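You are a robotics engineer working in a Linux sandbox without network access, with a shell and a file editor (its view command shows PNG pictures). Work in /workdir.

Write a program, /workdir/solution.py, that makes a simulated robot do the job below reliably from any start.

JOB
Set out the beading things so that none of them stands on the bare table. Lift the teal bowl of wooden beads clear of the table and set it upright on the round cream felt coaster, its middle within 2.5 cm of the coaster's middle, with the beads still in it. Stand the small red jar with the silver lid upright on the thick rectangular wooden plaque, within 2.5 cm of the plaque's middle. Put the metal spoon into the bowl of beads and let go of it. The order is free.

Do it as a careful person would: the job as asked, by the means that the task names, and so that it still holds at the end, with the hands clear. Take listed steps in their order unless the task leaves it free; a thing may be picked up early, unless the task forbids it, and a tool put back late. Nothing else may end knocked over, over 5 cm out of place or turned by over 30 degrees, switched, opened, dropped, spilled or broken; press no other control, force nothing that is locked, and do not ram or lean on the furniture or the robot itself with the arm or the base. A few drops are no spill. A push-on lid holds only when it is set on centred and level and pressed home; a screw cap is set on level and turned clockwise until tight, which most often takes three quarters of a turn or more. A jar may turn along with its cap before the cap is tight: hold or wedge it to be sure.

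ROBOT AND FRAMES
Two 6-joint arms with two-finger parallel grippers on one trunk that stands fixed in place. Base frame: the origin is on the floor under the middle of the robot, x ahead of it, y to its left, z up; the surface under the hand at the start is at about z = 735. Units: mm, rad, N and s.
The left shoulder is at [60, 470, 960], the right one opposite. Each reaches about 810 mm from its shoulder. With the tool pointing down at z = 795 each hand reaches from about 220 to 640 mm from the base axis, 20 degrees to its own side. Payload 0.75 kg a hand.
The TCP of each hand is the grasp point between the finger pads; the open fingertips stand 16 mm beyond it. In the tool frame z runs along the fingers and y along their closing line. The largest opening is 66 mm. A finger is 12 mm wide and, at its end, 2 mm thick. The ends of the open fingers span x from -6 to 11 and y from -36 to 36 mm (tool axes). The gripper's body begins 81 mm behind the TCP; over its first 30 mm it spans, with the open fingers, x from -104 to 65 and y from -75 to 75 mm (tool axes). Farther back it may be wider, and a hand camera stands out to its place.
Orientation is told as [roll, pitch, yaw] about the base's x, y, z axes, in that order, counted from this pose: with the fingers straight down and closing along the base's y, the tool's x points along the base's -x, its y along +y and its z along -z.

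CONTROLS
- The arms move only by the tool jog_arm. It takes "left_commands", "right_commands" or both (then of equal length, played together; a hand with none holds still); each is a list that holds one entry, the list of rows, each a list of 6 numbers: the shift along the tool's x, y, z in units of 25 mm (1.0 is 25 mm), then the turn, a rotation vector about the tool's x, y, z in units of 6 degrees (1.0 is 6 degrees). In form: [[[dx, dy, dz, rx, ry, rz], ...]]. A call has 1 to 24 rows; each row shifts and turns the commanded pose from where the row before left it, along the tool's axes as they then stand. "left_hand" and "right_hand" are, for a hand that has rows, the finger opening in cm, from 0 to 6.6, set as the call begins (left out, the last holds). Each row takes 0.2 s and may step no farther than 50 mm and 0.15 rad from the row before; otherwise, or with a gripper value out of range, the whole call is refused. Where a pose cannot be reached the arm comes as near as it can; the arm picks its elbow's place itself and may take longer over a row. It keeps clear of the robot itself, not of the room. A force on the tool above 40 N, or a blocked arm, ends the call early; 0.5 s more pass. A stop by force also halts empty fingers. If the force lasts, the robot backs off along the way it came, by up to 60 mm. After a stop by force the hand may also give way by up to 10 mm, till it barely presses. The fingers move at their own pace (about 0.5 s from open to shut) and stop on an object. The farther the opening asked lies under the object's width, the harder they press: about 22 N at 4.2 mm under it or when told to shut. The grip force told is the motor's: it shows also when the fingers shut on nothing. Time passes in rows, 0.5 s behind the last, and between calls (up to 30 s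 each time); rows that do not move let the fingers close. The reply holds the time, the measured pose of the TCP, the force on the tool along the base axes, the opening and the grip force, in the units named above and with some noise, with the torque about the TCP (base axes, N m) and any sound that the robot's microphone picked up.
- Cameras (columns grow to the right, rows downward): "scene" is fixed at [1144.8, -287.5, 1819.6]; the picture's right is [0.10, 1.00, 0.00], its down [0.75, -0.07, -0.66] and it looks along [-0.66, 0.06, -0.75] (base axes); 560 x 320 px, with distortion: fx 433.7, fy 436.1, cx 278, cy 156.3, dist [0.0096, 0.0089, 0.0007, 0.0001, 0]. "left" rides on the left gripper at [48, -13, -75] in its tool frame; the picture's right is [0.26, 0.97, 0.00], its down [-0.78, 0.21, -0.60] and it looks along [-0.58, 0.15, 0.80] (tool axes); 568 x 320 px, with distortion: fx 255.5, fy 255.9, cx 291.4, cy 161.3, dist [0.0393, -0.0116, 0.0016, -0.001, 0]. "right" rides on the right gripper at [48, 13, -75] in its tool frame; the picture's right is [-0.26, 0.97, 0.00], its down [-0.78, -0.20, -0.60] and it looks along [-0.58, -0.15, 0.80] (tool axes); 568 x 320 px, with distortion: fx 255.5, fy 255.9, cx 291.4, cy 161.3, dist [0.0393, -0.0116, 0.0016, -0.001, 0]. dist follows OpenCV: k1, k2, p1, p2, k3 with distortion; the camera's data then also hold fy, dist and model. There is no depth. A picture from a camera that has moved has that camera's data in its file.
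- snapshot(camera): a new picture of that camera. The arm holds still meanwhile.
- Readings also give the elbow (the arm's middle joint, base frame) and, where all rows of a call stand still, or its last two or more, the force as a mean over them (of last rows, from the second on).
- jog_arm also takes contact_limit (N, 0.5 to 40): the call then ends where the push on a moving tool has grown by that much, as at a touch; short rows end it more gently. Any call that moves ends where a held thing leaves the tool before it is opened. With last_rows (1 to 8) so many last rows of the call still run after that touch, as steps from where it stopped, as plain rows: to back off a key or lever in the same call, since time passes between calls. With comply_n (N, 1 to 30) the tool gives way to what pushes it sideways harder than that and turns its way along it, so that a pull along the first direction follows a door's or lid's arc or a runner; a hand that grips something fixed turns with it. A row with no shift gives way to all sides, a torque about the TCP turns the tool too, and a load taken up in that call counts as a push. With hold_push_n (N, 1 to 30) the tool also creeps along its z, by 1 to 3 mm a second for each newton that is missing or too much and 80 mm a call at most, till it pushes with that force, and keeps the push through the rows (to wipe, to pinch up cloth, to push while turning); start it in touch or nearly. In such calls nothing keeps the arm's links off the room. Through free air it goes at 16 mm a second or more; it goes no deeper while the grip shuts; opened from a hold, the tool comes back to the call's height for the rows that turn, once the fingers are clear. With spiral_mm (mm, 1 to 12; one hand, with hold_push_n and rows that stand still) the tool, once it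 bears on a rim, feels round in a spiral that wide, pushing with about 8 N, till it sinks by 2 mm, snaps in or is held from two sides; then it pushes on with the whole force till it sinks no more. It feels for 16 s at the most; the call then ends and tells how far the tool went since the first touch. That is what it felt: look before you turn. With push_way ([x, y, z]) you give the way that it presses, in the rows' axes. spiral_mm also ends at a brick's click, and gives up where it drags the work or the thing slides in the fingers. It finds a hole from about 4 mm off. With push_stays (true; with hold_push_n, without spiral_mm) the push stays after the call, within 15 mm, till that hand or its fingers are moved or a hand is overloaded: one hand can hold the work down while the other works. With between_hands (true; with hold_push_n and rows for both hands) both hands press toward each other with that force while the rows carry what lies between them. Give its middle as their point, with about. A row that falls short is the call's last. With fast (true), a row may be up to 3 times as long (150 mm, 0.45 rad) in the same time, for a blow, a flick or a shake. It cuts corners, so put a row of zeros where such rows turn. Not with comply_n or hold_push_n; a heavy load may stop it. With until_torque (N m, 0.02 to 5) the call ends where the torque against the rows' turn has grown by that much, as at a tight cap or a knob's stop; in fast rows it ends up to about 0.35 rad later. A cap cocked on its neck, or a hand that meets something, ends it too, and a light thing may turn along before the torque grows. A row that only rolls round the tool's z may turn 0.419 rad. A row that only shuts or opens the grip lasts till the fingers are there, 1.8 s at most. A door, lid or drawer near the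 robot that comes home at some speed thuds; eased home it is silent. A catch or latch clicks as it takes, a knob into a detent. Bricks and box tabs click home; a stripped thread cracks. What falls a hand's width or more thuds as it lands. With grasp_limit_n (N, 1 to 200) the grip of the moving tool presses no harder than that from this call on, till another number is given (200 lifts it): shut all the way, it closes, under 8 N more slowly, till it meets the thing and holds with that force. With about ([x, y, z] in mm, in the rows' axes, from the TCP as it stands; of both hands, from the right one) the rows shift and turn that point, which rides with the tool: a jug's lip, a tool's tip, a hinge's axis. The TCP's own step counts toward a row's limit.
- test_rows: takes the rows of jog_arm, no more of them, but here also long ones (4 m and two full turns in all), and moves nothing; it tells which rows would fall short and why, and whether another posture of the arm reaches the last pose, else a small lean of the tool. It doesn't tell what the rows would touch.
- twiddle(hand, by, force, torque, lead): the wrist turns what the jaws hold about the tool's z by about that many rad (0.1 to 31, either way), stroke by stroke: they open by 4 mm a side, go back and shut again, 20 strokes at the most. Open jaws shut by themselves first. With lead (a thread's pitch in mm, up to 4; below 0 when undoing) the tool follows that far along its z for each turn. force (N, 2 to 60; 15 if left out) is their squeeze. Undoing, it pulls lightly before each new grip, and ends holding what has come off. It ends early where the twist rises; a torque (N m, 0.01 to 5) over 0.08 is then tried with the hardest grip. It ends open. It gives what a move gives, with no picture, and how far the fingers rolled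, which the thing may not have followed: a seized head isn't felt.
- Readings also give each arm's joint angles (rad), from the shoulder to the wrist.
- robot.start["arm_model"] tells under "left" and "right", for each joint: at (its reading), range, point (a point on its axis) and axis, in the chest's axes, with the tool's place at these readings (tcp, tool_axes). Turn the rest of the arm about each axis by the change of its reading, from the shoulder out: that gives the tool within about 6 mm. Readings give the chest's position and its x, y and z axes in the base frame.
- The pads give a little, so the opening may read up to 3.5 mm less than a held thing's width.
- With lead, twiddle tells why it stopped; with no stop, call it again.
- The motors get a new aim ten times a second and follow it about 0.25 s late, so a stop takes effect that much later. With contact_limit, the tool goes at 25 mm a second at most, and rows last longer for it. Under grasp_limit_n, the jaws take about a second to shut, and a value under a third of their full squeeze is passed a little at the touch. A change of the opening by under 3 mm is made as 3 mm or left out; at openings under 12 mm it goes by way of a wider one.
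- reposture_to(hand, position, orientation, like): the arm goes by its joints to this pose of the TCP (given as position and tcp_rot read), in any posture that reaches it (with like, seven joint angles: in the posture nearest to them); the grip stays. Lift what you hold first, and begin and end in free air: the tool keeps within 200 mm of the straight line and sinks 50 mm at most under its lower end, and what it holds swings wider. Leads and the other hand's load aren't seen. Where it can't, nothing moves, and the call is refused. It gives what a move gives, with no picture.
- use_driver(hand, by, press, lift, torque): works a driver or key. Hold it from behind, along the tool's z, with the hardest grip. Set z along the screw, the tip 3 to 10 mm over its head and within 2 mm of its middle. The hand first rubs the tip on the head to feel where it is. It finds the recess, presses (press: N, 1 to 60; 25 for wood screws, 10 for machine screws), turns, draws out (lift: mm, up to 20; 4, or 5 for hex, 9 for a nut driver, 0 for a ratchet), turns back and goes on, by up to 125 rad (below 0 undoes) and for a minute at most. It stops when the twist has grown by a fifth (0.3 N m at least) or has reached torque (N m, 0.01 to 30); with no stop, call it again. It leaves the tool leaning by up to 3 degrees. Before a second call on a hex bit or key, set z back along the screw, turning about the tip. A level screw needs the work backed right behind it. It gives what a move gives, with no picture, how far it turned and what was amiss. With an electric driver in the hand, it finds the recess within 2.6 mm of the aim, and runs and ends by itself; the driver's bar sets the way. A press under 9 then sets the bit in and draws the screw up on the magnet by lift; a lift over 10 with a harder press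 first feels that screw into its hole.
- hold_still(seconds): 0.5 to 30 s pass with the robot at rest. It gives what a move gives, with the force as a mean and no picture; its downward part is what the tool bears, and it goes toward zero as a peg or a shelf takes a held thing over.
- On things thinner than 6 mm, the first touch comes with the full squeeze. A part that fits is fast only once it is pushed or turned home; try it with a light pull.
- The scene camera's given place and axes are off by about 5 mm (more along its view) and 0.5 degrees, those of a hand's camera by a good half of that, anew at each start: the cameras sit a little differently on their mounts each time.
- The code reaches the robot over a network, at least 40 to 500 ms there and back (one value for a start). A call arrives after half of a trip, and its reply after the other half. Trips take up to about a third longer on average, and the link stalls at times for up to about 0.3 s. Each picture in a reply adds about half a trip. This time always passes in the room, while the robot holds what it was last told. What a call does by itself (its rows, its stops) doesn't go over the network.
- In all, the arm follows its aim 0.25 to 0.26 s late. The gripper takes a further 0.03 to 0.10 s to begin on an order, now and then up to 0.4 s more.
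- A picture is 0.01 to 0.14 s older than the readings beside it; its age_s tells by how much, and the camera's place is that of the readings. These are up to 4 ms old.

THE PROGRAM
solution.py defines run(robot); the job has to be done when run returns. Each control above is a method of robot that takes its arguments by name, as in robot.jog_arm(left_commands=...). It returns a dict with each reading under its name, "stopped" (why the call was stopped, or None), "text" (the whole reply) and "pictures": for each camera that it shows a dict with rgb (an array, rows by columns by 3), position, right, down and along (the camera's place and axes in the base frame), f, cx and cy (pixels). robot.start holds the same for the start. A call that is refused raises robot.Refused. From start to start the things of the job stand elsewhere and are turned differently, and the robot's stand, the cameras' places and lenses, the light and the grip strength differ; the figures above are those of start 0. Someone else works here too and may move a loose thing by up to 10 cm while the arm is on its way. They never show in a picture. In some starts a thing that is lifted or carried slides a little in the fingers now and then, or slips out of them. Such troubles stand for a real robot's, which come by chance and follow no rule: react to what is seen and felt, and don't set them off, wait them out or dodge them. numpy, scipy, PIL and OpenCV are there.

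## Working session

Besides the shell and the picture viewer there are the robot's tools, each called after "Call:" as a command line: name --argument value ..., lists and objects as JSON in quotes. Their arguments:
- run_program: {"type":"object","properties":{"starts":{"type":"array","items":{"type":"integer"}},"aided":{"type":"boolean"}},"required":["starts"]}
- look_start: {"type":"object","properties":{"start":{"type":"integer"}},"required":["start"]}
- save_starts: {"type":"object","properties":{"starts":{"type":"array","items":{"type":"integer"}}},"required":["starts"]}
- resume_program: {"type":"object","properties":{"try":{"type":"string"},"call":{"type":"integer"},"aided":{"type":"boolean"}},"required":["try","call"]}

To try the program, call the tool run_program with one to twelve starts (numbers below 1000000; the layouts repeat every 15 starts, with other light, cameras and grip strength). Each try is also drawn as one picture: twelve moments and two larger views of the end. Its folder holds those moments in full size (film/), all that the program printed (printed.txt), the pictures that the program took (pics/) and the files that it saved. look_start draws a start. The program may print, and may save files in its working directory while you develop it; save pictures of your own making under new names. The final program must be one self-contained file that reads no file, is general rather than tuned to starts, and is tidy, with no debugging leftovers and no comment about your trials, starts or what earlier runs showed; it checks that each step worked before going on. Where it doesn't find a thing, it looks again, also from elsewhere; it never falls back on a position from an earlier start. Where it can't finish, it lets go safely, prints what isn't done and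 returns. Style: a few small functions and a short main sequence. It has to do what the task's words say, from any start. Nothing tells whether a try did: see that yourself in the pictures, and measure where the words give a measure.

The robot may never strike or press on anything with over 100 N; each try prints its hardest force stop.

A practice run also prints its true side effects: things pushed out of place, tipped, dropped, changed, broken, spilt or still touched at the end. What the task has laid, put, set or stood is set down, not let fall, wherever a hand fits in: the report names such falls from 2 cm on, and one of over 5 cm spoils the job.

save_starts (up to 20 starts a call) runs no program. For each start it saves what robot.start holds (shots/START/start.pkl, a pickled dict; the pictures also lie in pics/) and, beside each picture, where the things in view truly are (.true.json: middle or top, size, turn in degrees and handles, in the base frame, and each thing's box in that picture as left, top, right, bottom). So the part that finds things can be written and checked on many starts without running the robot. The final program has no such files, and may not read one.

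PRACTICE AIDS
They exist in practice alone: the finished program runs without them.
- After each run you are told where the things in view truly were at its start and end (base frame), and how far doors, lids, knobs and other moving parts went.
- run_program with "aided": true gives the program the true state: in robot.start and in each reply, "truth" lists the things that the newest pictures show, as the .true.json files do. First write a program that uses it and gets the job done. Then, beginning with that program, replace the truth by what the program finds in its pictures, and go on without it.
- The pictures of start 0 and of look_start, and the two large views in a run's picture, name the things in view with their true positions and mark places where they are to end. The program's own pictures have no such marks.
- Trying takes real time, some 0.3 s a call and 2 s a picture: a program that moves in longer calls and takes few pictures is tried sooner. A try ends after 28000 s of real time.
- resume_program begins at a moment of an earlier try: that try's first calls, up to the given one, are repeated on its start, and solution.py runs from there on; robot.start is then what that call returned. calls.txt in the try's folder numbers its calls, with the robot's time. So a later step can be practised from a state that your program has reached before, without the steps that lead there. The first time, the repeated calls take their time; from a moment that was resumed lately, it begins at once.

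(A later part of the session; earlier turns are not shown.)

Call:
run_program --starts '[166,167,168,169,170,171,172,173]'

```text
start 166: the program ran to its end; ended at 306 s after 239 calls; force stops 0; side effects: none; picture: runs/044_start166/film.png
truly, at the start (base frame, mm): wood bead bowl middle [326.0, 11.0, 763.0], turned -151.0 degrees; wool coaster middle [325.0, -173.0, 741.0], turned 108.0 degrees; bead jar middle [328.0, -291.0, 768.0], turned 145.0 degrees; wooden plaque middle [523.0, -280.0, 743.0], turned 125.0 degrees; bead spoon middle [568.0, -46.0, 742.0], turned 5.0 degrees; black caddy cup middle [537.0, 197.0, 827.0], turned -90.0 degrees; felt pen middle [535.0, 282.0, 860.0], turned -90.0 degrees; felt pen middle [587.0, 273.0, 860.0], turned -90.0 degrees; felt pen middle [544.0, 334.0, 860.0], turned -90.0 degrees; black caddy cup middle [643.0, 168.0, 827.0], turned -90.0 degrees; turning tool caddy basket middle [604.0, 236.0, 804.0], turned to -0.0 degrees (shut 0.0, open 360.0); black caddy cup middle [565.0, 303.0, 827.0], turned -90.0 degrees
truly, at the end (base frame, mm): wood bead bowl middle [331.0, -176.0, 775.0], turned -70.0 degrees; wool coaster middle [325.0, -172.0, 741.0], turned 108.0 degrees; bead jar middle [521.0, -288.0, 784.0], turned 130.0 degrees; wooden plaque middle [523.0, -280.0, 743.0], turned 126.0 degrees; bead spoon middle [333.0, -207.0, 793.0], turned 92.0 degrees; felt pen middle [544.0, 334.0, 860.0], turned -90.0 degrees; felt pen middle [535.0, 282.0, 860.0], turned -90.0 degrees; felt pen middle [596.0, 324.0, 860.0], turned -90.0 degrees; black caddy cup middle [565.0, 303.0, 827.0], turned -90.0 degrees; felt pen middle [587.0, 273.0, 860.0], turned -90.0 degrees; felt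 pen middle [651.0, 305.0, 860.0], turned -90.0 degrees; black caddy cup middle [537.0, 197.0, 827.0], turned -90.0 degrees; felt pen middle [641.0, 253.0, 860.0], turned -90.0 degrees; turning tool caddy basket middle [604.0, 236.0, 804.0], turned to -0.0 degrees (shut 0.0, open 360.0)
truly, parts that move: turning tool caddy basket turns from 0 (shut) to 360 (open) degrees: -0 at the start, -0 to -0 on the way, -0 at the end

start 167: the program ran to its end; ended at 267 s after 231 calls; force stops 0; side effects: none; picture: runs/044_start167/film.png
truly, at the start (base frame, mm): wood bead bowl middle [348.0, 48.0, 763.0], turned -63.0 degrees; wool coaster middle [321.0, -213.0, 741.0], turned -146.0 degrees; bead jar middle [400.0, -335.0, 768.0], turned -38.0 degrees; wooden plaque middle [555.0, -266.0, 743.0], turned 100.0 degrees; bead spoon middle [521.0, -1.0, 742.0], turned 106.0 degrees; black caddy cup middle [537.0, 247.0, 827.0], turned -90.0 degrees; chipboard picture postcard middle [580.0, -610.0, 736.0], turned -90.0 degrees; felt pen middle [535.0, 332.0, 860.0], turned -90.0 degrees; paper offcut middle [770.0, -410.0, 739.0], its own corners [[781.0, -349.0, 738.0], [732.0, -459.0, 738.0], [759.0, -471.0, 738.0], [808.0, -361.0, 738.0]], 100% lying open; felt pen middle [587.0, 322.0, 860.0], turned -91.0 degrees
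truly, at the end (base frame, mm): wood bead bowl middle [314.0, -215.0, 775.0], turned -34.0 degrees; wool coaster middle [321.0, -213.0, 741.0], turned -146.0 degrees; bead jar middle [554.0, -267.0, 784.0], turned 51.0 degrees; wooden plaque middle [555.0, -266.0, 743.0], turned 100.0 degrees; bead spoon middle [286.0, -223.0, 792.0], turned 33.0 degrees; felt pen middle [535.0, 332.0, 860.0], turned -90.0 degrees; felt pen middle [587.0, 322.0, 860.0], turned -91.0 degrees; black caddy cup middle [566.0, 353.0, 827.0], turned -90.0 degrees; black caddy cup middle [537.0, 247.0, 827.0], turned -90.0 degrees; felt pen middle [641.0, 303.0, 860.0], turned -90.0 degrees; turning tool caddy basket middle [604.0, 285.0, 804.0], turned to -0.0 degrees (shut 0.0, open 360.0); black caddy cup middle [672.0, 324.0, 827.0], turned -90.0 degrees; felt pen middle [693.0, 294.0, 860.0], turned -91.0 degrees; chipboard picture postcard middle [580.0, -610.0, 736.0], turned -90.0 degrees
truly, parts that move: turning tool caddy basket turns from 0 (shut) to 360 (open) degrees: -0 at the start, -0 to -0 on the way, -0 at the end

start 168: the program ran to its end; ended at 389 s after 334 calls; force stops 0; side effects: none; picture: runs/044_start168/film.png
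truly, at the start (base frame, mm): wood bead bowl middle [340.0, 50.0, 763.0], turned -146.0 degrees; wool coaster middle [312.0, -185.0, 741.0], turned -180.0 degrees; bead jar middle [419.0, -302.0, 768.0], turned 38.0 degrees; wooden plaque middle [583.0, -27.0, 743.0], turned 16.0 degrees; bead spoon middle [530.0, 110.0, 742.0], turned 148.0 degrees; black caddy cup middle [587.0, 297.0, 827.0], turned -90.0 degrees; felt pen middle [585.0, 382.0, 860.0], turned -90.0 degrees; felt pen middle [637.0, 372.0, 860.0], turned -91.0 degrees; felt pen middle [595.0, 434.0, 860.0], turned -91.0 degrees; black caddy cup middle [693.0, 268.0, 827.0], turned -90.0 degrees; turning tool caddy basket middle [654.0, 335.0, 804.0], turned to -0.0 degrees (shut 0.0, open 360.0); black caddy cup middle [616.0, 403.0, 827.0], turned -90.0 degrees
truly, at the end (base frame, mm): wood bead bowl middle [313.0, -188.0, 775.0], turned -97.0 degrees; wool coaster middle [312.0, -185.0, 741.0], turned -180.0 degrees; bead jar middle [584.0, -30.0, 784.0], turned -35.0 degrees; wooden plaque middle [583.0, -27.0, 743.0], turned 16.0 degrees; bead spoon middle [296.0, -203.0, 791.0], turned 46.0 degrees; felt pen middle [585.0, 382.0, 860.0], turned -90.0 degrees; felt pen middle [595.0, 434.0, 860.0], turned -91.0 degrees; felt pen middle [637.0, 372.0, 860.0], turned -91.0 degrees; felt pen middle [646.0, 424.0, 860.0], turned -90.0 degrees; black caddy cup middle [616.0, 403.0, 827.0], turned -90.0 degrees; black caddy cup middle [587.0, 297.0, 827.0], turned -90.0 degrees; felt pen middle [701.0, 405.0, 860.0], turned -91.0 degrees; felt pen middle [691.0, 353.0, 860.0], turned -90.0 degrees; turning tool caddy basket middle [654.0, 335.0, 804.0], turned to -0.0 degrees (shut 0.0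, open 360.0)
truly, parts that move: turning tool caddy basket turns from 0 (shut) to 360 (open) degrees: -0 at the start, -0 to -0 on the way, -0 at the end

start 169: the program ran to its end; ended at 513 s after 440 calls; force stops 0; side effects: none; picture: runs/044_start169/film.png
truly, at the start (base frame, mm): wood bead bowl middle [298.0, -53.0, 763.0], turned 6.0 degrees; wool coaster middle [305.0, -221.0, 741.0], turned -180.0 degrees; bead jar middle [387.0, -343.0, 768.0], turned 24.0 degrees; wooden plaque middle [587.0, -216.0, 743.0], turned -100.0 degrees; bead spoon middle [560.0, 134.0, 742.0], turned -131.0 degrees; black caddy cup middle [537.0, 297.0, 827.0], turned -90.0 degrees; chipboard picture postcard middle [580.0, -560.0, 736.0], turned -90.0 degrees; black caddy cup middle [643.0, 268.0, 827.0], turned -90.0 degrees; felt pen middle [535.0, 382.0, 860.0], turned -90.0 degrees; paint bottle middle [750.0, 45.0, 784.0], turned -140.0 degrees; felt pen middle [587.0, 372.0, 860.0], turned -91.0 degrees; turning tool caddy basket middle [604.0, 335.0, 804.0], turned to -0.0 degrees (shut 0.0, open 360.0)
truly, at the end (base frame, mm): wood bead bowl middle [306.0, -220.0, 775.0], turned 20.0 degrees; wool coaster middle [305.0, -221.0, 741.0], turned -180.0 degrees; bead jar middle [582.0, -218.0, 784.0], turned -65.0 degrees; wooden plaque middle [587.0, -216.0, 743.0], turned -100.0 degrees; bead spoon middle [292.0, -230.0, 791.0], turned 42.0 degrees; felt pen middle [545.0, 434.0, 860.0], turned -91.0 degrees; felt pen middle [535.0, 382.0, 860.0], turned -90.0 degrees; felt pen middle [596.0, 424.0, 860.0], turned -90.0 degrees; felt pen middle [587.0, 372.0, 860.0], turned -91.0 degrees; black caddy cup middle [566.0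, 403.0, 827.0], turned -90.0 degrees; black caddy cup middle [537.0, 297.0, 827.0], turned -90.0 degrees; felt pen middle [651.0, 405.0, 860.0], turned -91.0 degrees; felt pen middle [641.0, 353.0, 860.0], turned -90.0 degrees; turning tool caddy basket middle [604.0, 335.0, 804.0], turned to -0.0 degrees (shut 0.0, open 360.0); chipboard picture postcard middle [580.0, -560.0, 736.0], turned -90.0 degrees; black caddy cup middle [672.0, 374.0, 827.0], turned -90.0 degrees
truly, parts that move: turning tool caddy basket turns from 0 (shut) to 360 (open) degrees: -0 at the start, -0 to -0 on the way, -0 at the end
Trying again: the spoon is not where it should be
Trying again: the spoon is not in the fingers

start 170: the program ran to its end; ended at 347 s after 300 calls; force stops 0; side effects: none; picture: runs/044_start170/film.png
truly, at the start (base frame, mm): wood bead bowl middle [285.0, -38.0, 763.0], turned 135.0 degrees; wool coaster middle [395.0, -351.0, 741.0], turned 103.0 degrees; bead jar middle [278.0, -415.0, 768.0], turned 141.0 degrees; wooden plaque middle [537.0, -281.0, 743.0], turned 17.0 degrees; bead spoon middle [527.0, 30.0, 742.0], turned -85.0 degrees; black caddy cup middle [537.0, 197.0, 827.0], turned -90.0 degrees; felt pen middle [535.0, 282.0, 860.0], turned -90.0 degrees; black caddy cup middle [643.0, 168.0, 827.0], turned -90.0 degrees; felt pen middle [587.0, 273.0, 860.0], turned -90.0 degrees; turning tool caddy basket middle [604.0, 236.0, 804.0], turned to -0.0 degrees (shut 0.0, open 360.0); felt pen middle [641.0, 253.0, 860.0], turned -90.0 degrees; felt pen middle [544.0, 334.0, 860.0], turned -90.0 degrees; black caddy cup middle [565.0, 303.0, 827.0], turned -90.0 degrees; felt pen middle [596.0, 324.0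, 860.0], turned -90.0 degrees; felt pen middle [693.0, 244.0, 860.0], turned -90.0 degrees; felt pen middle [651.0, 305.0, 860.0], turned -90.0 degrees
truly, at the end (base frame, mm): wood bead bowl middle [376.0, -356.0, 775.0], turned 131.0 degrees; wool coaster middle [394.0, -350.0, 741.0], turned 103.0 degrees; bead jar middle [526.0, -279.0, 784.0], turned 64.0 degrees; wooden plaque middle [537.0, -281.0, 743.0], turned 17.0 degrees; bead spoon middle [349.0, -359.0, 791.0], turned 17.0 degrees; felt pen middle [544.0, 334.0, 860.0], turned -90.0 degrees; felt pen middle [535.0, 282.0, 860.0], turned -90.0 degrees; felt pen middle [596.0, 324.0, 860.0], turned -90.0 degrees; black caddy cup middle [565.0, 303.0, 827.0], turned -90.0 degrees; felt pen middle [587.0, 273.0, 860.0], turned -90.0 degrees; felt pen middle [651.0, 305.0, 860.0], turned -90.0 degrees; black caddy cup middle [537.0, 197.0, 827.0], turned -90.0 degrees; felt pen middle [641.0, 253.0, 860.0], turned -90.0 degrees; turning tool caddy basket middle [604.0, 236.0, 804.0], turned to -0.0 degrees (shut 0.0, open 360.0)
truly, parts that move: turning tool caddy basket turns from 0 (shut) to 360 (open) degrees: -0 at the start, -0 to -0 on the way, -0 at the end

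start 171: the program ran to its end; ended at 356 s after 249 calls; force stops 0; side effects: none; picture: runs/044_start171/film.png
truly, at the start (base frame, mm): wood bead bowl middle [425.0, 157.0, 763.0], turned 83.0 degrees; wool coaster middle [334.0, -93.0, 741.0], turned -17.0 degrees; bead jar middle [525.0, -238.0, 768.0], turned -59.0 degrees; wooden plaque middle [573.0, -57.0, 743.0], turned -76.0 degrees; bead spoon middle [583.0, 160.0, 742.0], turned 66.0 degrees; black caddy cup middle [587.0, 347.0, 827.0], turned -90.0 degrees; felt pen middle [585.0, 432.0, 860.0], turned -90.0 degrees; felt pen middle [637.0, 422.0, 860.0], turned -91.0 degrees; felt pen middle [595.0, 484.0, 860.0], turned -91.0 degrees; black caddy cup middle [693.0, 318.0, 827.0], turned -90.0 degrees; turning tool caddy basket middle [654.0, 385.0, 804.0], turned to -0.0 degrees (shut 0.0, open 360.0); black caddy cup middle [616.0, 453.0, 827.0], turned -90.0 degrees; felt pen middle [691.0, 403.0, 860.0], turned -90.0 degrees; felt pen middle [646.0, 474.0, 860.0], turned -90.0 degrees; felt pen middle [701.0, 455.0, 860.0], turned -91.0 degrees
truly, at the end (base frame, mm): wood bead bowl middle [332.0, -94.0, 775.0], turned -19.0 degrees; wool coaster middle [334.0, -94.0, 741.0], turned -17.0 degrees; bead jar middle [566.0, -49.0, 784.0], turned 33.0 degrees; wooden plaque middle [573.0, -57.0, 743.0], turned -76.0 degrees; bead spoon middle [309.0, -92.0, 791.0], turned 26.0 degrees; felt pen middle [585.0, 432.0, 860.0], turned -90.0 degrees; felt pen middle [595.0, 484.0, 860.0], turned -91.0 degrees; felt pen middle [637.0, 422.0, 860.0], turned -91.0 degrees; black caddy cup middle [587.0, 347.0, 827.0], turned -90.0 degrees; felt pen middle [646.0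, 474.0, 860.0], turned -90.0 degrees; black caddy cup middle [616.0, 453.0, 827.0], turned -90.0 degrees; felt pen middle [691.0, 403.0, 860.0], turned -90.0 degrees; turning tool caddy basket middle [654.0, 385.0, 804.0], turned to -0.0 degrees (shut 0.0, open 360.0); felt pen middle [701.0, 455.0, 860.0], turned -91.0 degrees
truly, parts that move: turning tool caddy basket turns from 0 (shut) to 360 (open) degrees: -0 at the start, -0 to -0 on the way, -0 at the end

start 172: the program ran to its end; ended at 414 s after 318 calls; force stops 0; side effects: none; picture: runs/044_start172/film.png
truly, at the start (base frame, mm): wood bead bowl middle [389.0, 100.0, 763.0], turned -157.0 degrees; wool coaster middle [371.0, -93.0, 741.0], turned 80.0 degrees; bead jar middle [384.0, -213.0, 768.0], turned -56.0 degrees; wooden plaque middle [604.0, -260.0, 743.0], turned -117.0 degrees; bead spoon middle [639.0, -87.0, 742.0], turned -151.0 degrees; black caddy cup middle [637.0, 297.0, 827.0], turned -90.0 degrees; felt pen middle [635.0, 382.0, 860.0], turned -90.0 degrees
truly, at the end (base frame, mm): wood bead bowl middle [375.0, -87.0, 775.0], turned 142.0 degrees; wool coaster middle [371.0, -93.0, 741.0], turned 80.0 degrees; bead jar middle [602.0, -260.0, 784.0], turned -159.0 degrees; wooden plaque middle [604.0, -260.0, 743.0], turned -117.0 degrees; bead spoon middle [355.0, -71.0, 792.0], turned -34.0 degrees; black caddy cup middle [637.0, 297.0, 827.0], turned -90.0 degrees
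truly, parts that move: turning tool caddy basket turns from 0 (shut) to 360 (open) degrees: -0 at the start, -0 to -0 on the way, -0 at the end

start 173: the program ran to its end; ended at 423 s after 310 calls; force stops 0; side effects: none; picture: runs/044_start173/film.png
truly, at the start (base frame, mm): wood bead bowl middle [360.0, 30.0, 763.0], turned 82.0 degrees; wool coaster middle [312.0, -117.0, 741.0], turned 96.0 degrees; bead jar middle [396.0, -288.0, 768.0], turned -141.0 degrees; wooden plaque middle [538.0, -143.0, 743.0], turned 122.0 degrees; bead spoon middle [523.0, 67.0, 742.0], turned 156.0 degrees; black caddy cup middle [587.0, 247.0, 827.0], turned -90.0 degrees; felt pen middle [585.0, 332.0, 860.0], turned -90.0 degrees; felt pen middle [637.0, 323.0, 860.0], turned -90.0 degrees; black caddy cup middle [615.0, 353.0, 827.0], turned -90.0 degrees; black caddy cup middle [693.0, 218.0, 827.0], turned -90.0 degrees; turning tool caddy basket middle [654.0, 286.0, 804.0], turned to -0.0 degrees (shut 0.0, open 360.0)
truly, at the end (base frame, mm): wood bead bowl middle [314.0, -127.0, 775.0], turned 100.0 degrees; wool coaster middle [312.0, -117.0, 741.0], turned 96.0 degrees; bead jar middle [538.0, -147.0, 784.0], turned -33.0 degrees; wooden plaque middle [538.0, -143.0, 743.0], turned 122.0 degrees; bead spoon middle [322.0, -145.0, 792.0], turned 97.0 degrees; felt pen middle [585.0, 332.0, 860.0], turned -90.0 degrees; black caddy cup middle [587.0, 247.0, 827.0], turned -90.0 degrees; turning tool caddy basket middle [654.0, 286.0, 804.0], turned to -0.0 degrees (shut 0.0, open 360.0)
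truly, parts that move: turning tool caddy basket turns from 0 (shut) to 360 (open) degrees: -0 at the start, -0 to -0 on the way, -0 at the end
Trying again: stopped in row 5 (right hand): the held thing left the tool; the commanded pose is now the measured one
Trying again: the jar is not where it should be
```

View /workdir/runs/044_start170/film.png

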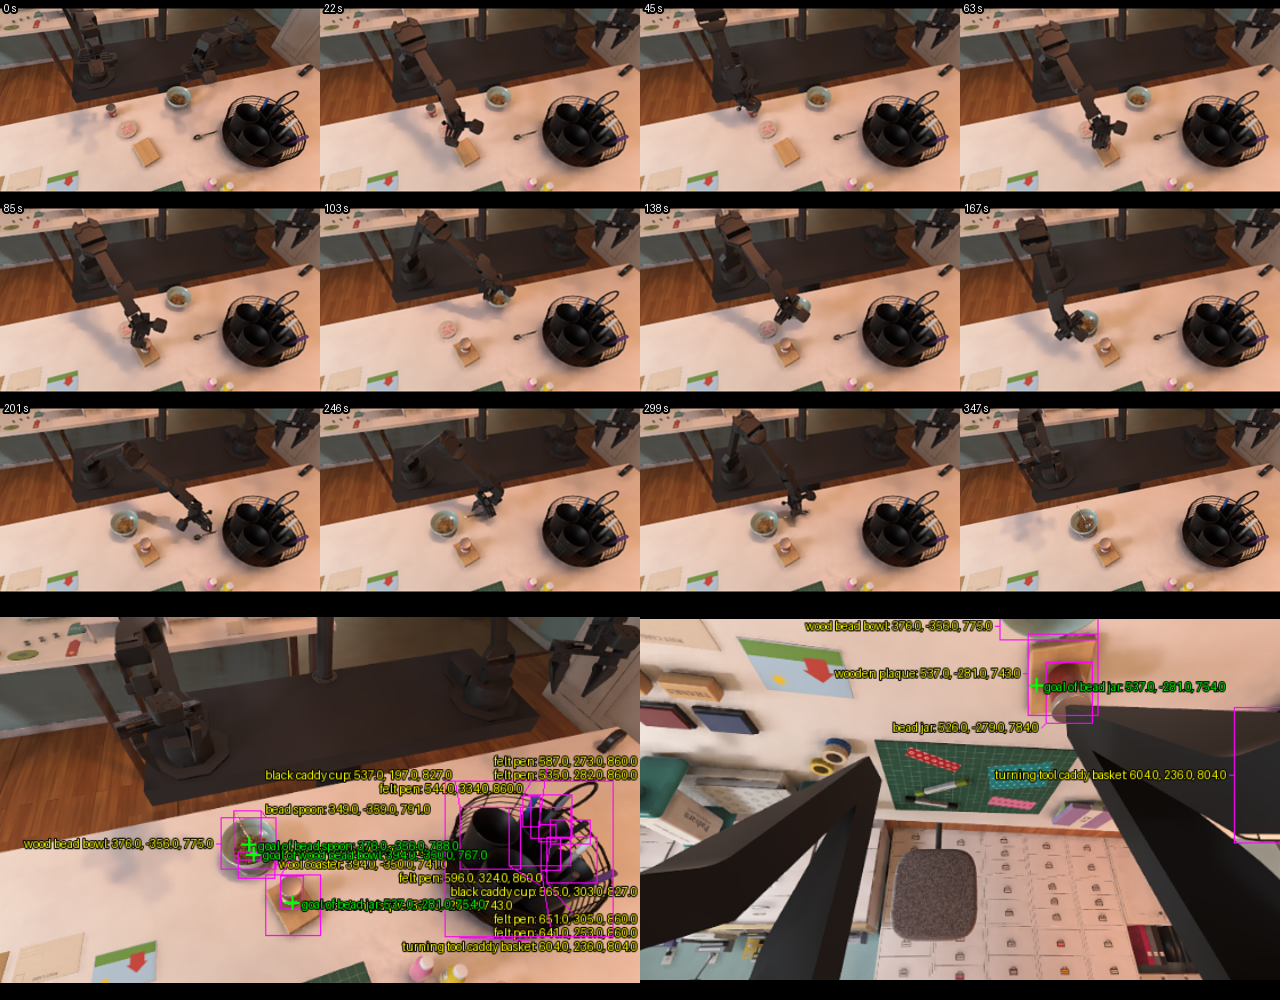

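View /workdir/runs/044_start173/film.png

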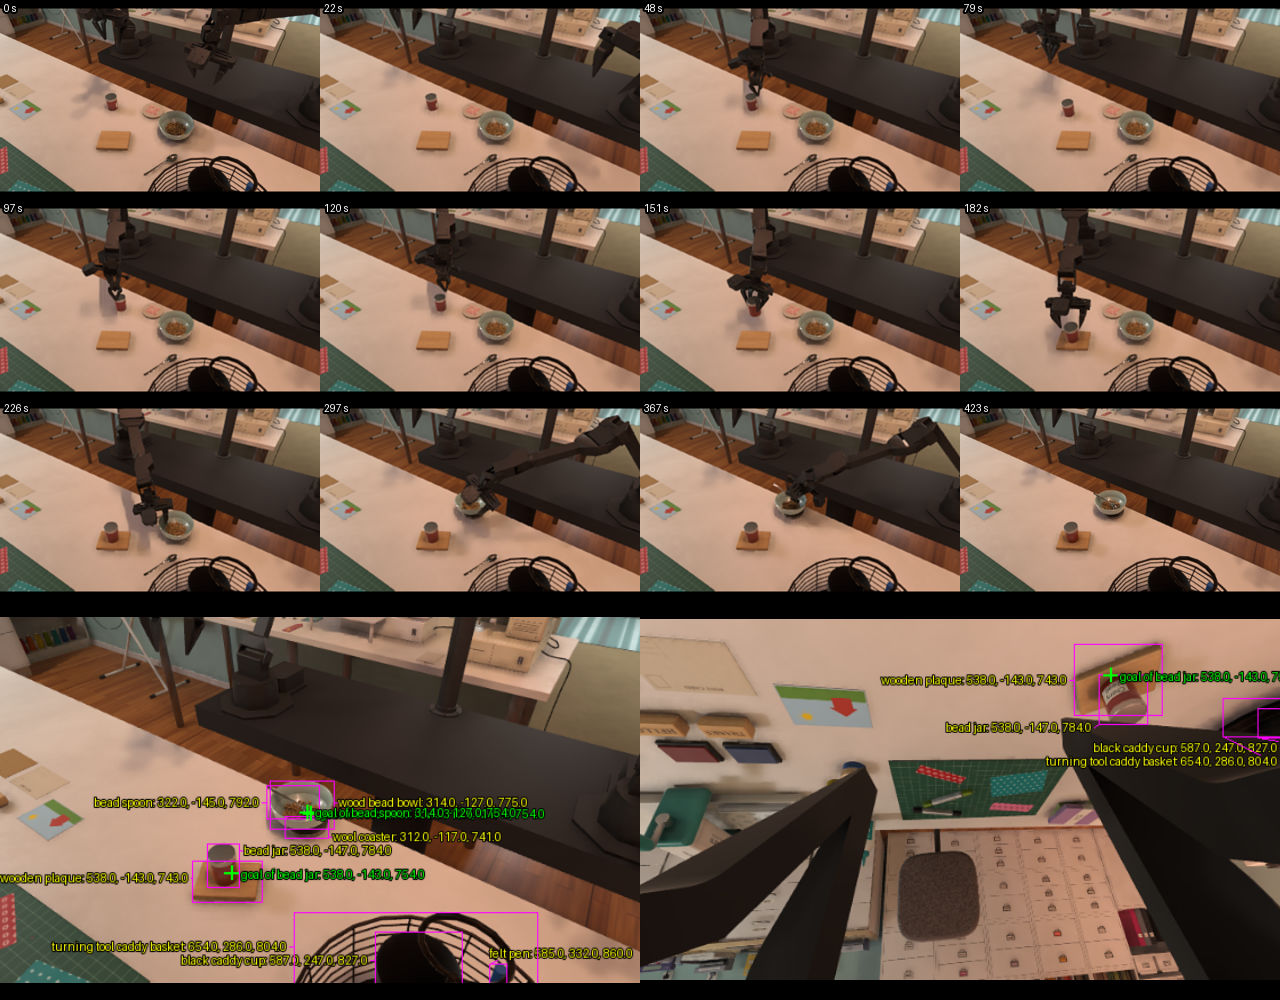

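View /workdir/runs/044_start169/film.png

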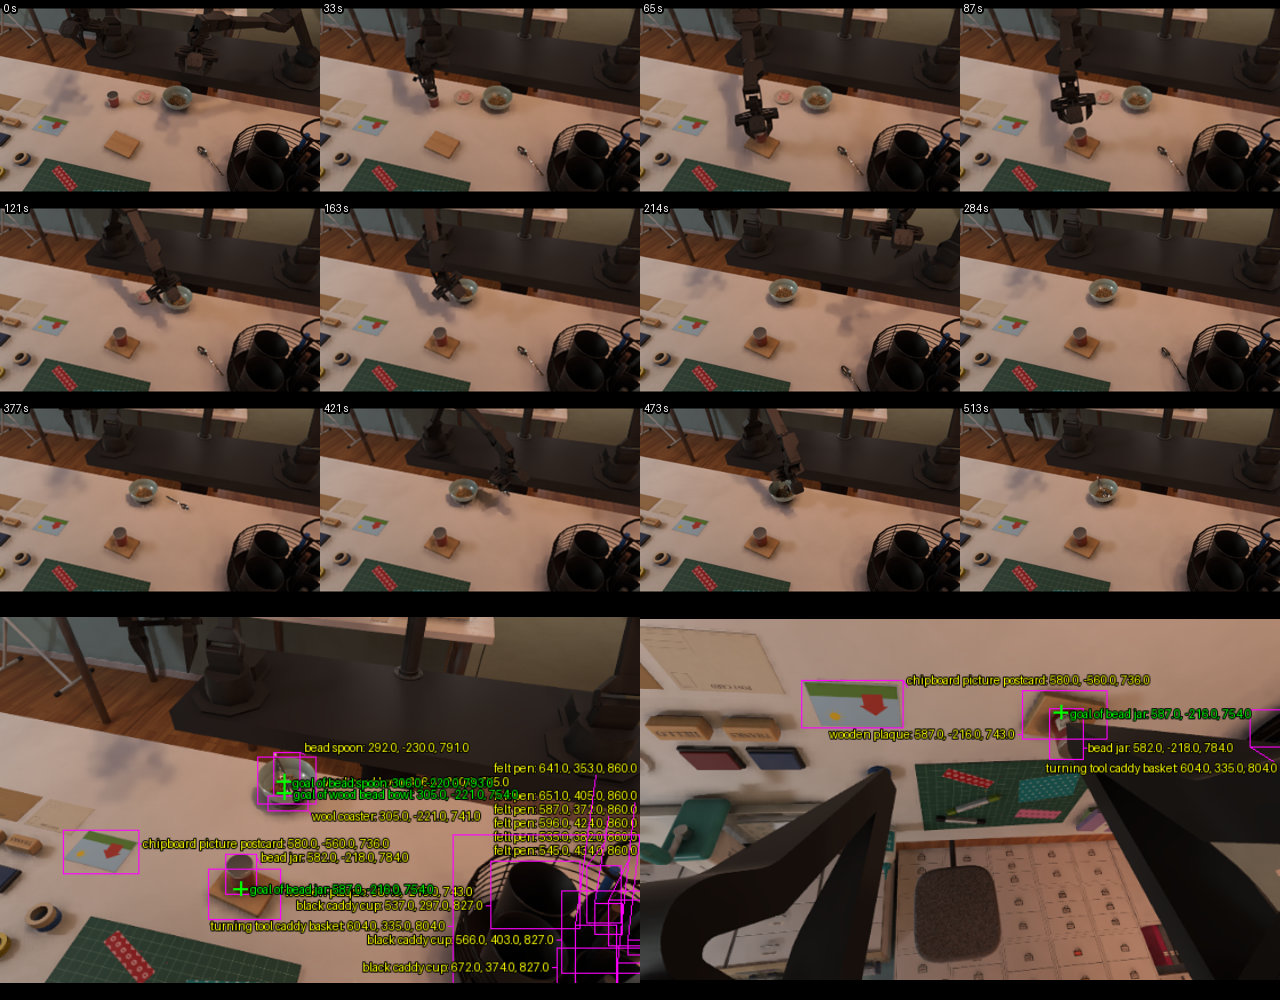

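```bash
cd /workdir && md5sum solution.py && ls runs/044_start170 runs/044_start170/pics && cat runs/044_start170/printed.txt | head -20 && head -30 runs/044_start170/calls.txt
```

```text
4a168abb20d2c0b3d05767c8d376814f  solution.py
runs/044_start170:
calls.txt
film
film.png
pics
printed.txt
solution.py

runs/044_start170/pics:
000_left.json
000_left.png
000_right.json
000_right.png
000_scene.json
000_scene.png
006_scene.json
006_scene.png
009_right.json
009_right.png
011_right.json
011_right.png
015_right.json
015_right.png
048_scene.json
048_scene.png
088_right.json
088_right.png
091_scene.json
091_scene.png
094_right.json
094_right.png
096_right.json
096_right.png
100_right.json
100_right.png
141_scene.json
141_scene.png
183_right.json
183_right.png
187_scene.json
187_scene.png
191_right.json
191_right.png
193_right.json
193_right.png
230_scene.json
230_scene.png
266_scene.json
266_scene.png
268_right.json
268_right.png
270_right.json
270_right.png
272_right.json
272_right.png
305_scene.json
305_scene.png
332_scene.json
332_scene.png
334_right.json
334_right.png
1 7.5 s jog_arm
2 11.3 s jog_arm
3 15.1 s jog_arm
4 15.2 s snapshot
5 21.6 s jog_arm
6 21.7 s snapshot
7 25.9 s jog_arm
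8 26.0 s snapshot
9 28.1 s jog_arm
10 28.9 s jog_arm
11 29.0 s snapshot
12 30.9 s jog_arm
13 32.5 s jog_arm
14 33.3 s jog_arm
15 34.1 s jog_arm
16 34.9 s jog_arm
17 35.7 s jog_arm
18 36.5 s jog_arm
19 37.3 s jog_arm
20 38.1 s jog_arm
21 38.9 s jog_arm
22 39.7 s jog_arm
23 40.5 s jog_arm
24 41.4 s jog_arm
25 42.2 s jog_arm
26 43.1 s jog_arm
27 43.9 s jog_arm
28 44.7 s jog_arm
29 45.5 s jog_arm
30 46.3 s jog_arm
```

Call:
run_program --starts '[174,175,176,177,178,179,180]'

```text
start 174: the program ran to its end; ended at 411 s after 325 calls; force stops 0; side effects: none; picture: runs/045_start174/film.png
truly, at the start (base frame, mm): wood bead bowl middle [311.0, 171.0, 763.0], turned -10.0 degrees; wool coaster middle [373.0, -140.0, 741.0], turned 91.0 degrees; bead jar middle [483.0, -305.0, 768.0], turned -7.0 degrees; wooden plaque middle [607.0, -204.0, 743.0], turned 74.0 degrees; bead spoon middle [566.0, 113.0, 742.0], turned -138.0 degrees
truly, at the end (base frame, mm): wood bead bowl middle [376.0, -142.0, 775.0], turned -137.0 degrees; wool coaster middle [374.0, -141.0, 741.0], turned 91.0 degrees; bead jar middle [605.0, -211.0, 784.0], turned 88.0 degrees; wooden plaque middle [607.0, -204.0, 743.0], turned 74.0 degrees; bead spoon middle [374.0, -166.0, 792.0], turned 90.0 degrees; felt pen middle [585.0, 432.0, 860.0], turned -90.0 degrees; felt pen middle [595.0, 484.0, 860.0], turned -91.0 degrees; felt pen middle [637.0, 422.0, 860.0], turned -91.0 degrees; black caddy cup middle [587.0, 347.0, 827.0], turned -90.0 degrees; black caddy cup middle [616.0, 453.0, 827.0], turned -90.0 degrees; turning tool caddy basket middle [654.0, 385.0, 804.0], turned to -0.0 degrees (shut 0.0, open 360.0)
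truly, parts that move: turning tool caddy basket turns from 0 (shut) to 360 (open) degrees: -0 at the start, -0 to -0 on the way, -0 at the end

start 175: the program ran to its end; ended at 532 s after 415 calls; force stops 0; side effects: none; picture: runs/045_start175/film.png
truly, at the start (base frame, mm): wood bead bowl middle [345.0, 28.0, 763.0], turned -177.0 degrees; wool coaster middle [267.0, -241.0, 741.0], turned 57.0 degrees; bead jar middle [421.0, -234.0, 768.0], turned 51.0 degrees; wooden plaque middle [600.0, -158.0, 743.0], turned -15.0 degrees; bead spoon middle [497.0, 92.0, 742.0], turned 103.0 degrees; black caddy cup middle [537.0, 297.0, 827.0], turned -90.0 degrees
truly, at the end (base frame, mm): wood bead bowl middle [268.0, -253.0, 775.0], turned -103.0 degrees; wool coaster middle [267.0, -241.0, 741.0], turned 57.0 degrees; bead jar middle [597.0, -154.0, 784.0], turned -25.0 degrees; wooden plaque middle [600.0, -158.0, 743.0], turned -15.0 degrees; bead spoon middle [247.0, -262.0, 788.0], turned 25.0 degrees; black caddy cup middle [537.0, 297.0, 827.0], turned -90.0 degrees; turning tool caddy basket middle [604.0, 336.0, 804.0], turned to -0.0 degrees (shut 0.0, open 360.0); chipboard picture postcard middle [580.0, -560.0, 736.0], turned -90.0 degrees; turning tool caddy middle [604.0, 336.0, 743.0], turned -90.0 degrees
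truly, parts that move: turning tool caddy basket turns from 0 (shut) to 360 (open) degrees: -0 at the start, -0 to -0 on the way, -0 at the end
Trying again: the jar is not where it should be
Trying again: stopped in row 5 (right hand): the held thing left the tool; the commanded pose is now the measured one
Trying again: what is left is out of sight or out of reach
Trying again: what is left is out of sight or out of reach
Trying again: what is left is out of sight or out of reach
Trying again: what is left is out of sight or out of reach
Trying again: what is left is out of sight or out of reach
Trying again: what is left is out of sight or out of reach
Trying again: what is left is out of sight or out of reach
Trying again: what is left is out of sight or out of reach
Trying again: what is left is out of sight or out of reach
Trying again: what is left is out of sight or out of reach
Trying again: what is left is out of sight or out of reach
Trying again: what is left is out of sight or out of reach
Trying again: what is left is out of sight or out of reach
Trying again: what is left is out of sight or out of reach
Trying again: what is left is out of sight or out of reach
Trying again: what is left is out of sight or out of reach
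Trying again: what is left is out of sight or out of reach
Trying again: what is left is out of sight or out of reach
Not done: spoon

start 176: the program ran to its end; ended at 309 s after 246 calls; force stops 0; side effects: none; picture: runs/045_start176/film.png
truly, at the start (base frame, mm): wood bead bowl middle [387.0, 144.0, 763.0], turned 129.0 degrees; wool coaster middle [315.0, -127.0, 741.0], turned -170.0 degrees; bead jar middle [423.0, -335.0, 768.0], turned 83.0 degrees; wooden plaque middle [572.0, -224.0, 743.0], turned -157.0 degrees; bead spoon middle [584.0, 91.0, 742.0], turned 77.0 degrees; black caddy cup middle [587.0, 297.0, 827.0], turned -90.0 degrees; felt pen middle [585.0, 382.0, 860.0], turned -90.0 degrees; felt pen middle [637.0, 372.0, 860.0], turned -91.0 degrees; black caddy cup middle [693.0, 268.0, 827.0], turned -90.0 degrees
truly, at the end (base frame, mm): wood bead bowl middle [315.0, -127.0, 775.0], turned 7.0 degrees; wool coaster middle [315.0, -128.0, 741.0], turned -170.0 degrees; bead jar middle [567.0, -222.0, 784.0], turned 22.0 degrees; wooden plaque middle [572.0, -224.0, 743.0], turned -157.0 degrees; bead spoon middle [293.0, -142.0, 792.0], turned 62.0 degrees; felt pen middle [585.0, 382.0, 860.0], turned -90.0 degrees; felt pen middle [595.0, 434.0, 860.0], turned -91.0 degrees; felt pen middle [637.0, 372.0, 860.0], turned -91.0 degrees; felt pen middle [646.0, 424.0, 860.0], turned -90.0 degrees; black caddy cup middle [616.0, 403.0, 827.0], turned -90.0 degrees; black caddy cup middle [587.0, 297.0, 827.0], turned -90.0 degrees; felt pen middle [691.0, 353.0, 860.0], turned -90.0 degrees; turning tool caddy basket middle [654.0, 335.0, 804.0], turned to -0.0 degrees (shut 0.0, open 360.0)
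truly, parts that move: turning tool caddy basket turns from 0 (shut) to 360 (open) degrees: -0 at the start, -0 to -0 on the way, -0 at the end

start 177: the program ran to its end; ended at 291 s after 251 calls; force stops 0; side effects: none; picture: runs/045_start177/film.png
truly, at the start (base frame, mm): wood bead bowl middle [349.0, 54.0, 763.0], turned -38.0 degrees; wool coaster middle [390.0, -291.0, 741.0], turned 22.0 degrees; bead jar middle [307.0, -438.0, 768.0], turned 88.0 degrees; wooden plaque middle [597.0, -267.0, 743.0], turned 27.0 degrees; bead spoon middle [526.0, -5.0, 742.0], turned 83.0 degrees; black caddy cup middle [537.0, 197.0, 827.0], turned -90.0 degrees; felt pen middle [535.0, 282.0, 860.0], turned -90.0 degrees; black caddy cup middle [643.0, 168.0, 827.0], turned -90.0 degrees; felt pen middle [587.0, 272.0, 860.0], turned -91.0 degrees; turning tool caddy basket middle [604.0, 235.0, 804.0], turned to -0.0 degrees (shut 0.0, open 360.0); felt pen middle [641.0, 253.0, 860.0], turned -90.0 degrees; black caddy cup middle [566.0, 303.0, 827.0], turned -90.0 degrees; felt pen middle [544.0, 334.0, 860.0], turned -91.0 degrees; turning tool caddy middle [604.0, 235.0, 743.0], turned -90.0 degrees; felt pen middle [596.0, 324.0, 860.0], turned -90.0 degrees; felt pen middle [693.0, 244.0, 860.0], turned -91.0 degrees
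truly, at the end (base frame, mm): wood bead bowl middle [388.0, -290.0, 775.0], turned -12.0 degrees; wool coaster middle [390.0, -291.0, 741.0], turned 22.0 degrees; bead jar middle [592.0, -266.0, 784.0], turned -31.0 degrees; wooden plaque middle [597.0, -267.0, 743.0], turned 27.0 degrees; bead spoon middle [368.0, -276.0, 792.0], turned 2.0 degrees; felt pen middle [544.0, 334.0, 860.0], turned -91.0 degrees; felt pen middle [535.0, 282.0, 860.0], turned -90.0 degrees; felt pen middle [596.0, 324.0, 860.0], turned -90.0 degrees; black caddy cup middle [566.0, 303.0, 827.0], turned -90.0 degrees; felt pen middle [587.0, 272.0, 860.0], turned -91.0 degrees; felt pen middle [651.0, 305.0, 860.0], turned -91.0 degrees; black caddy cup middle [537.0, 197.0, 827.0], turned -90.0 degrees; felt pen middle [641.0, 253.0, 860.0], turned -90.0 degrees; turning tool caddy basket middle [604.0, 235.0, 804.0], turned to -0.0 degrees (shut 0.0, open 360.0)
truly, parts that move: turning tool caddy basket turns from 0 (shut) to 360 (open) degrees: -0 at the start, -0 to -0 on the way, -0 at the end

start 178: the program ran to its end; ended at 306 s after 246 calls; force stops 0; side effects: none; picture: runs/045_start178/film.png
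truly, at the start (base frame, mm): wood bead bowl middle [270.0, 333.0, 763.0], turned 178.0 degrees; wool coaster middle [294.0, -43.0, 741.0], turned -136.0 degrees; bead jar middle [446.0, -135.0, 768.0], turned 64.0 degrees; wooden plaque middle [505.0, 13.0, 743.0], turned 100.0 degrees; bead spoon middle [522.0, 288.0, 742.0], turned -99.0 degrees; black caddy cup middle [537.0, 497.0, 827.0], turned -90.0 degrees; felt pen middle [535.0, 582.0, 860.0], turned -90.0 degrees; felt pen middle [587.0, 572.0, 860.0], turned -91.0 degrees; felt pen middle [545.0, 634.0, 860.0], turned -91.0 degrees; black caddy cup middle [643.0, 468.0, 827.0], turned -90.0 degrees; felt pen middle [641.0, 553.0, 860.0], turned -90.0 degrees; black caddy cup middle [566.0, 603.0, 827.0], turned -90.0 degrees; turning tool caddy basket middle [604.0, 535.0, 804.0], turned to -0.0 degrees (shut 0.0, open 360.0); felt pen middle [597.0, 624.0, 860.0], turned -90.0 degrees
truly, at the end (base frame, mm): wood bead bowl middle [284.0, -39.0, 775.0], turned -131.0 degrees; wool coaster middle [294.0, -43.0, 741.0], turned -136.0 degrees; bead jar middle [504.0, 14.0, 784.0], turned 137.0 degrees; wooden plaque middle [505.0, 13.0, 743.0], turned 100.0 degrees; bead spoon middle [266.0, -65.0, 792.0], turned 55.0 degrees; felt pen middle [535.0, 582.0, 860.0], turned -90.0 degrees; black caddy cup middle [537.0, 497.0, 827.0], turned -90.0 degrees; felt pen middle [545.0, 634.0, 860.0], turned -91.0 degrees; felt pen middle [587.0, 572.0, 860.0], turned -91.0 degrees; black caddy cup middle [566.0, 603.0, 827.0], turned -90.0 degrees; felt pen middle [597.0, 624.0, 860.0], turned -90.0 degrees; felt pen middle [641.0, 553.0, 860.0], turned -90.0 degrees; turning tool caddy basket middle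 [604.0, 535.0, 804.0], turned to -0.0 degrees (shut 0.0, open 360.0); black caddy cup middle [643.0, 468.0, 827.0], turned -90.0 degrees; chipboard postcard middle [520.0, -520.0, 736.0], turned -90.0 degrees; felt pen middle [651.0, 605.0, 860.0], turned -91.0 degrees
truly, parts that move: turning tool caddy basket turns from 0 (shut) to 360 (open) degrees: -0 at the start, -0 to -0 on the way, -0 at the end

start 179: the program ran to its end; ended at 511 s after 462 calls; force stops 0; side effects: none; picture: runs/045_start179/film.png
truly, at the start (base frame, mm): wood bead bowl middle [264.0, 133.0, 763.0], turned -111.0 degrees; wool coaster middle [342.0, -192.0, 741.0], turned 86.0 degrees; bead jar middle [377.0, -299.0, 768.0], turned 57.0 degrees; wooden plaque middle [585.0, -165.0, 743.0], turned -115.0 degrees; bead spoon middle [593.0, -9.0, 742.0], turned 139.0 degrees; black caddy cup middle [537.0, 297.0, 827.0], turned -90.0 degrees; felt pen middle [535.0, 382.0, 860.0], turned -90.0 degrees; black caddy cup middle [643.0, 268.0, 827.0], turned -90.0 degrees; felt pen middle [587.0, 372.0, 860.0], turned -91.0 degrees; turning tool caddy basket middle [604.0, 335.0, 804.0], turned to -0.0 degrees (shut 0.0, open 360.0); felt pen middle [641.0, 353.0, 860.0], turned -90.0 degrees; felt pen middle [545.0, 434.0, 860.0], turned -91.0 degrees; black caddy cup middle [566.0, 403.0, 827.0], turned -90.0 degrees; felt pen middle [596.0, 424.0, 860.0], turned -90.0 degrees; felt pen middle [693.0, 344.0, 860.0], turned -91.0 degrees; felt pen middle [651.0, 405.0, 860.0], turned -91.0 degrees
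truly, at the end (base frame, mm): wood bead bowl middle [341.0, -193.0, 775.0], turned -65.0 degrees; wool coaster middle [342.0, -191.0, 741.0], turned 86.0 degrees; bead jar middle [591.0, -169.0, 784.0], turned -33.0 degrees; wooden plaque middle [585.0, -165.0, 743.0], turned -115.0 degrees; bead spoon middle [327.0, -212.0, 791.0], turned 46.0 degrees; felt pen middle [545.0, 434.0, 860.0], turned -91.0 degrees; felt pen middle [535.0, 382.0, 860.0], turned -90.0 degrees; felt pen middle [596.0, 424.0, 860.0], turned -90.0 degrees; felt pen middle [587.0, 372.0, 860.0], turned -91.0 degrees; black caddy cup middle [566.0, 403.0, 827.0], turned -90.0 degrees; black caddy cup middle [537.0, 297.0, 827.0], turned -90.0 degrees; felt pen middle [651.0, 405.0, 860.0], turned -91.0 degrees; felt pen middle [641.0, 353.0, 860.0], turned -90.0 degrees; turning tool caddy basket middle [604.0, 335.0, 804.0], turned to -0.0 degrees (shut 0.0, open 360.0); chipboard picture postcard middle [580.0, -560.0, 736.0], turned -90.0 degrees; black caddy cup middle [672.0, 374.0, 827.0], turned -90.0 degrees
truly, parts that move: turning tool caddy basket turns from 0 (shut) to 360 (open) degrees: -0 at the start, -0 to -0 on the way, -0 at the end

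start 180: the program ran to its end; ended at 349 s after 253 calls; force stops 0; side effects: none; picture: runs/045_start180/film.png
truly, at the start (base frame, mm): wood bead bowl middle [299.0, -23.0, 763.0], turned 97.0 degrees; wool coaster middle [448.0, -294.0, 741.0], turned 2.0 degrees; bead jar middle [460.0, -418.0, 768.0], turned 44.0 degrees; wooden plaque middle [547.0, -147.0, 743.0], turned -171.0 degrees; bead spoon middle [424.0, -110.0, 742.0], turned -96.0 degrees; black caddy cup middle [537.0, 197.0, 827.0], turned -90.0 degrees; felt pen middle [535.0, 282.0, 860.0], turned -90.0 degrees; black caddy cup middle [643.0, 168.0, 827.0], turned -90.0 degrees; turning tool caddy basket middle [604.0, 236.0, 804.0], turned to -0.0 degrees (shut 0.0, open 360.0); felt pen middle [641.0, 253.0, 860.0], turned -90.0 degrees; felt pen middle [544.0, 334.0, 860.0], turned -90.0 degrees; black caddy cup middle [565.0, 303.0, 827.0], turned -90.0 degrees; turning tool caddy middle [604.0, 236.0, 743.0], turned -90.0 degrees; felt pen middle [596.0, 324.0, 860.0], turned -90.0 degrees; felt pen middle [693.0, 244.0, 860.0], turned -90.0 degrees; felt pen middle [651.0, 305.0, 860.0], turned -90.0 degrees
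truly, at the end (base frame, mm): wood bead bowl middle [443.0, -293.0, 775.0], turned 134.0 degrees; wool coaster middle [448.0, -294.0, 741.0], turned 2.0 degrees; bead jar middle [544.0, -142.0, 784.0], turned -30.0 degrees; wooden plaque middle [547.0, -147.0, 743.0], turned -171.0 degrees; bead spoon middle [425.0, -300.0, 790.0], turned 31.0 degrees; felt pen middle [544.0, 334.0, 860.0], turned -90.0 degrees; felt pen middle [535.0, 282.0, 860.0], turned -90.0 degrees; felt pen middle [596.0, 324.0, 860.0], turned -90.0 degrees; black caddy cup middle [565.0, 303.0, 827.0], turned -90.0 degrees; felt pen middle [587.0, 273.0, 860.0], turned -90.0 degrees; felt pen middle [651.0, 305.0, 860.0], turned -90.0 degrees; black caddy cup middle [537.0, 197.0, 827.0], turned -90.0 degrees; felt pen middle [641.0, 253.0, 860.0], turned -90.0 degrees; turning tool caddy basket middle [604.0, 236.0, 804.0], turned to -0.0 degrees (shut 0.0, open 360.0)
truly, parts that move: turning tool caddy basket turns from 0 (shut) to 360 (open) degrees: -0 at the start, -0 to -0 on the way, -0 at the end
Trying again: the spoon is not where it should be
```

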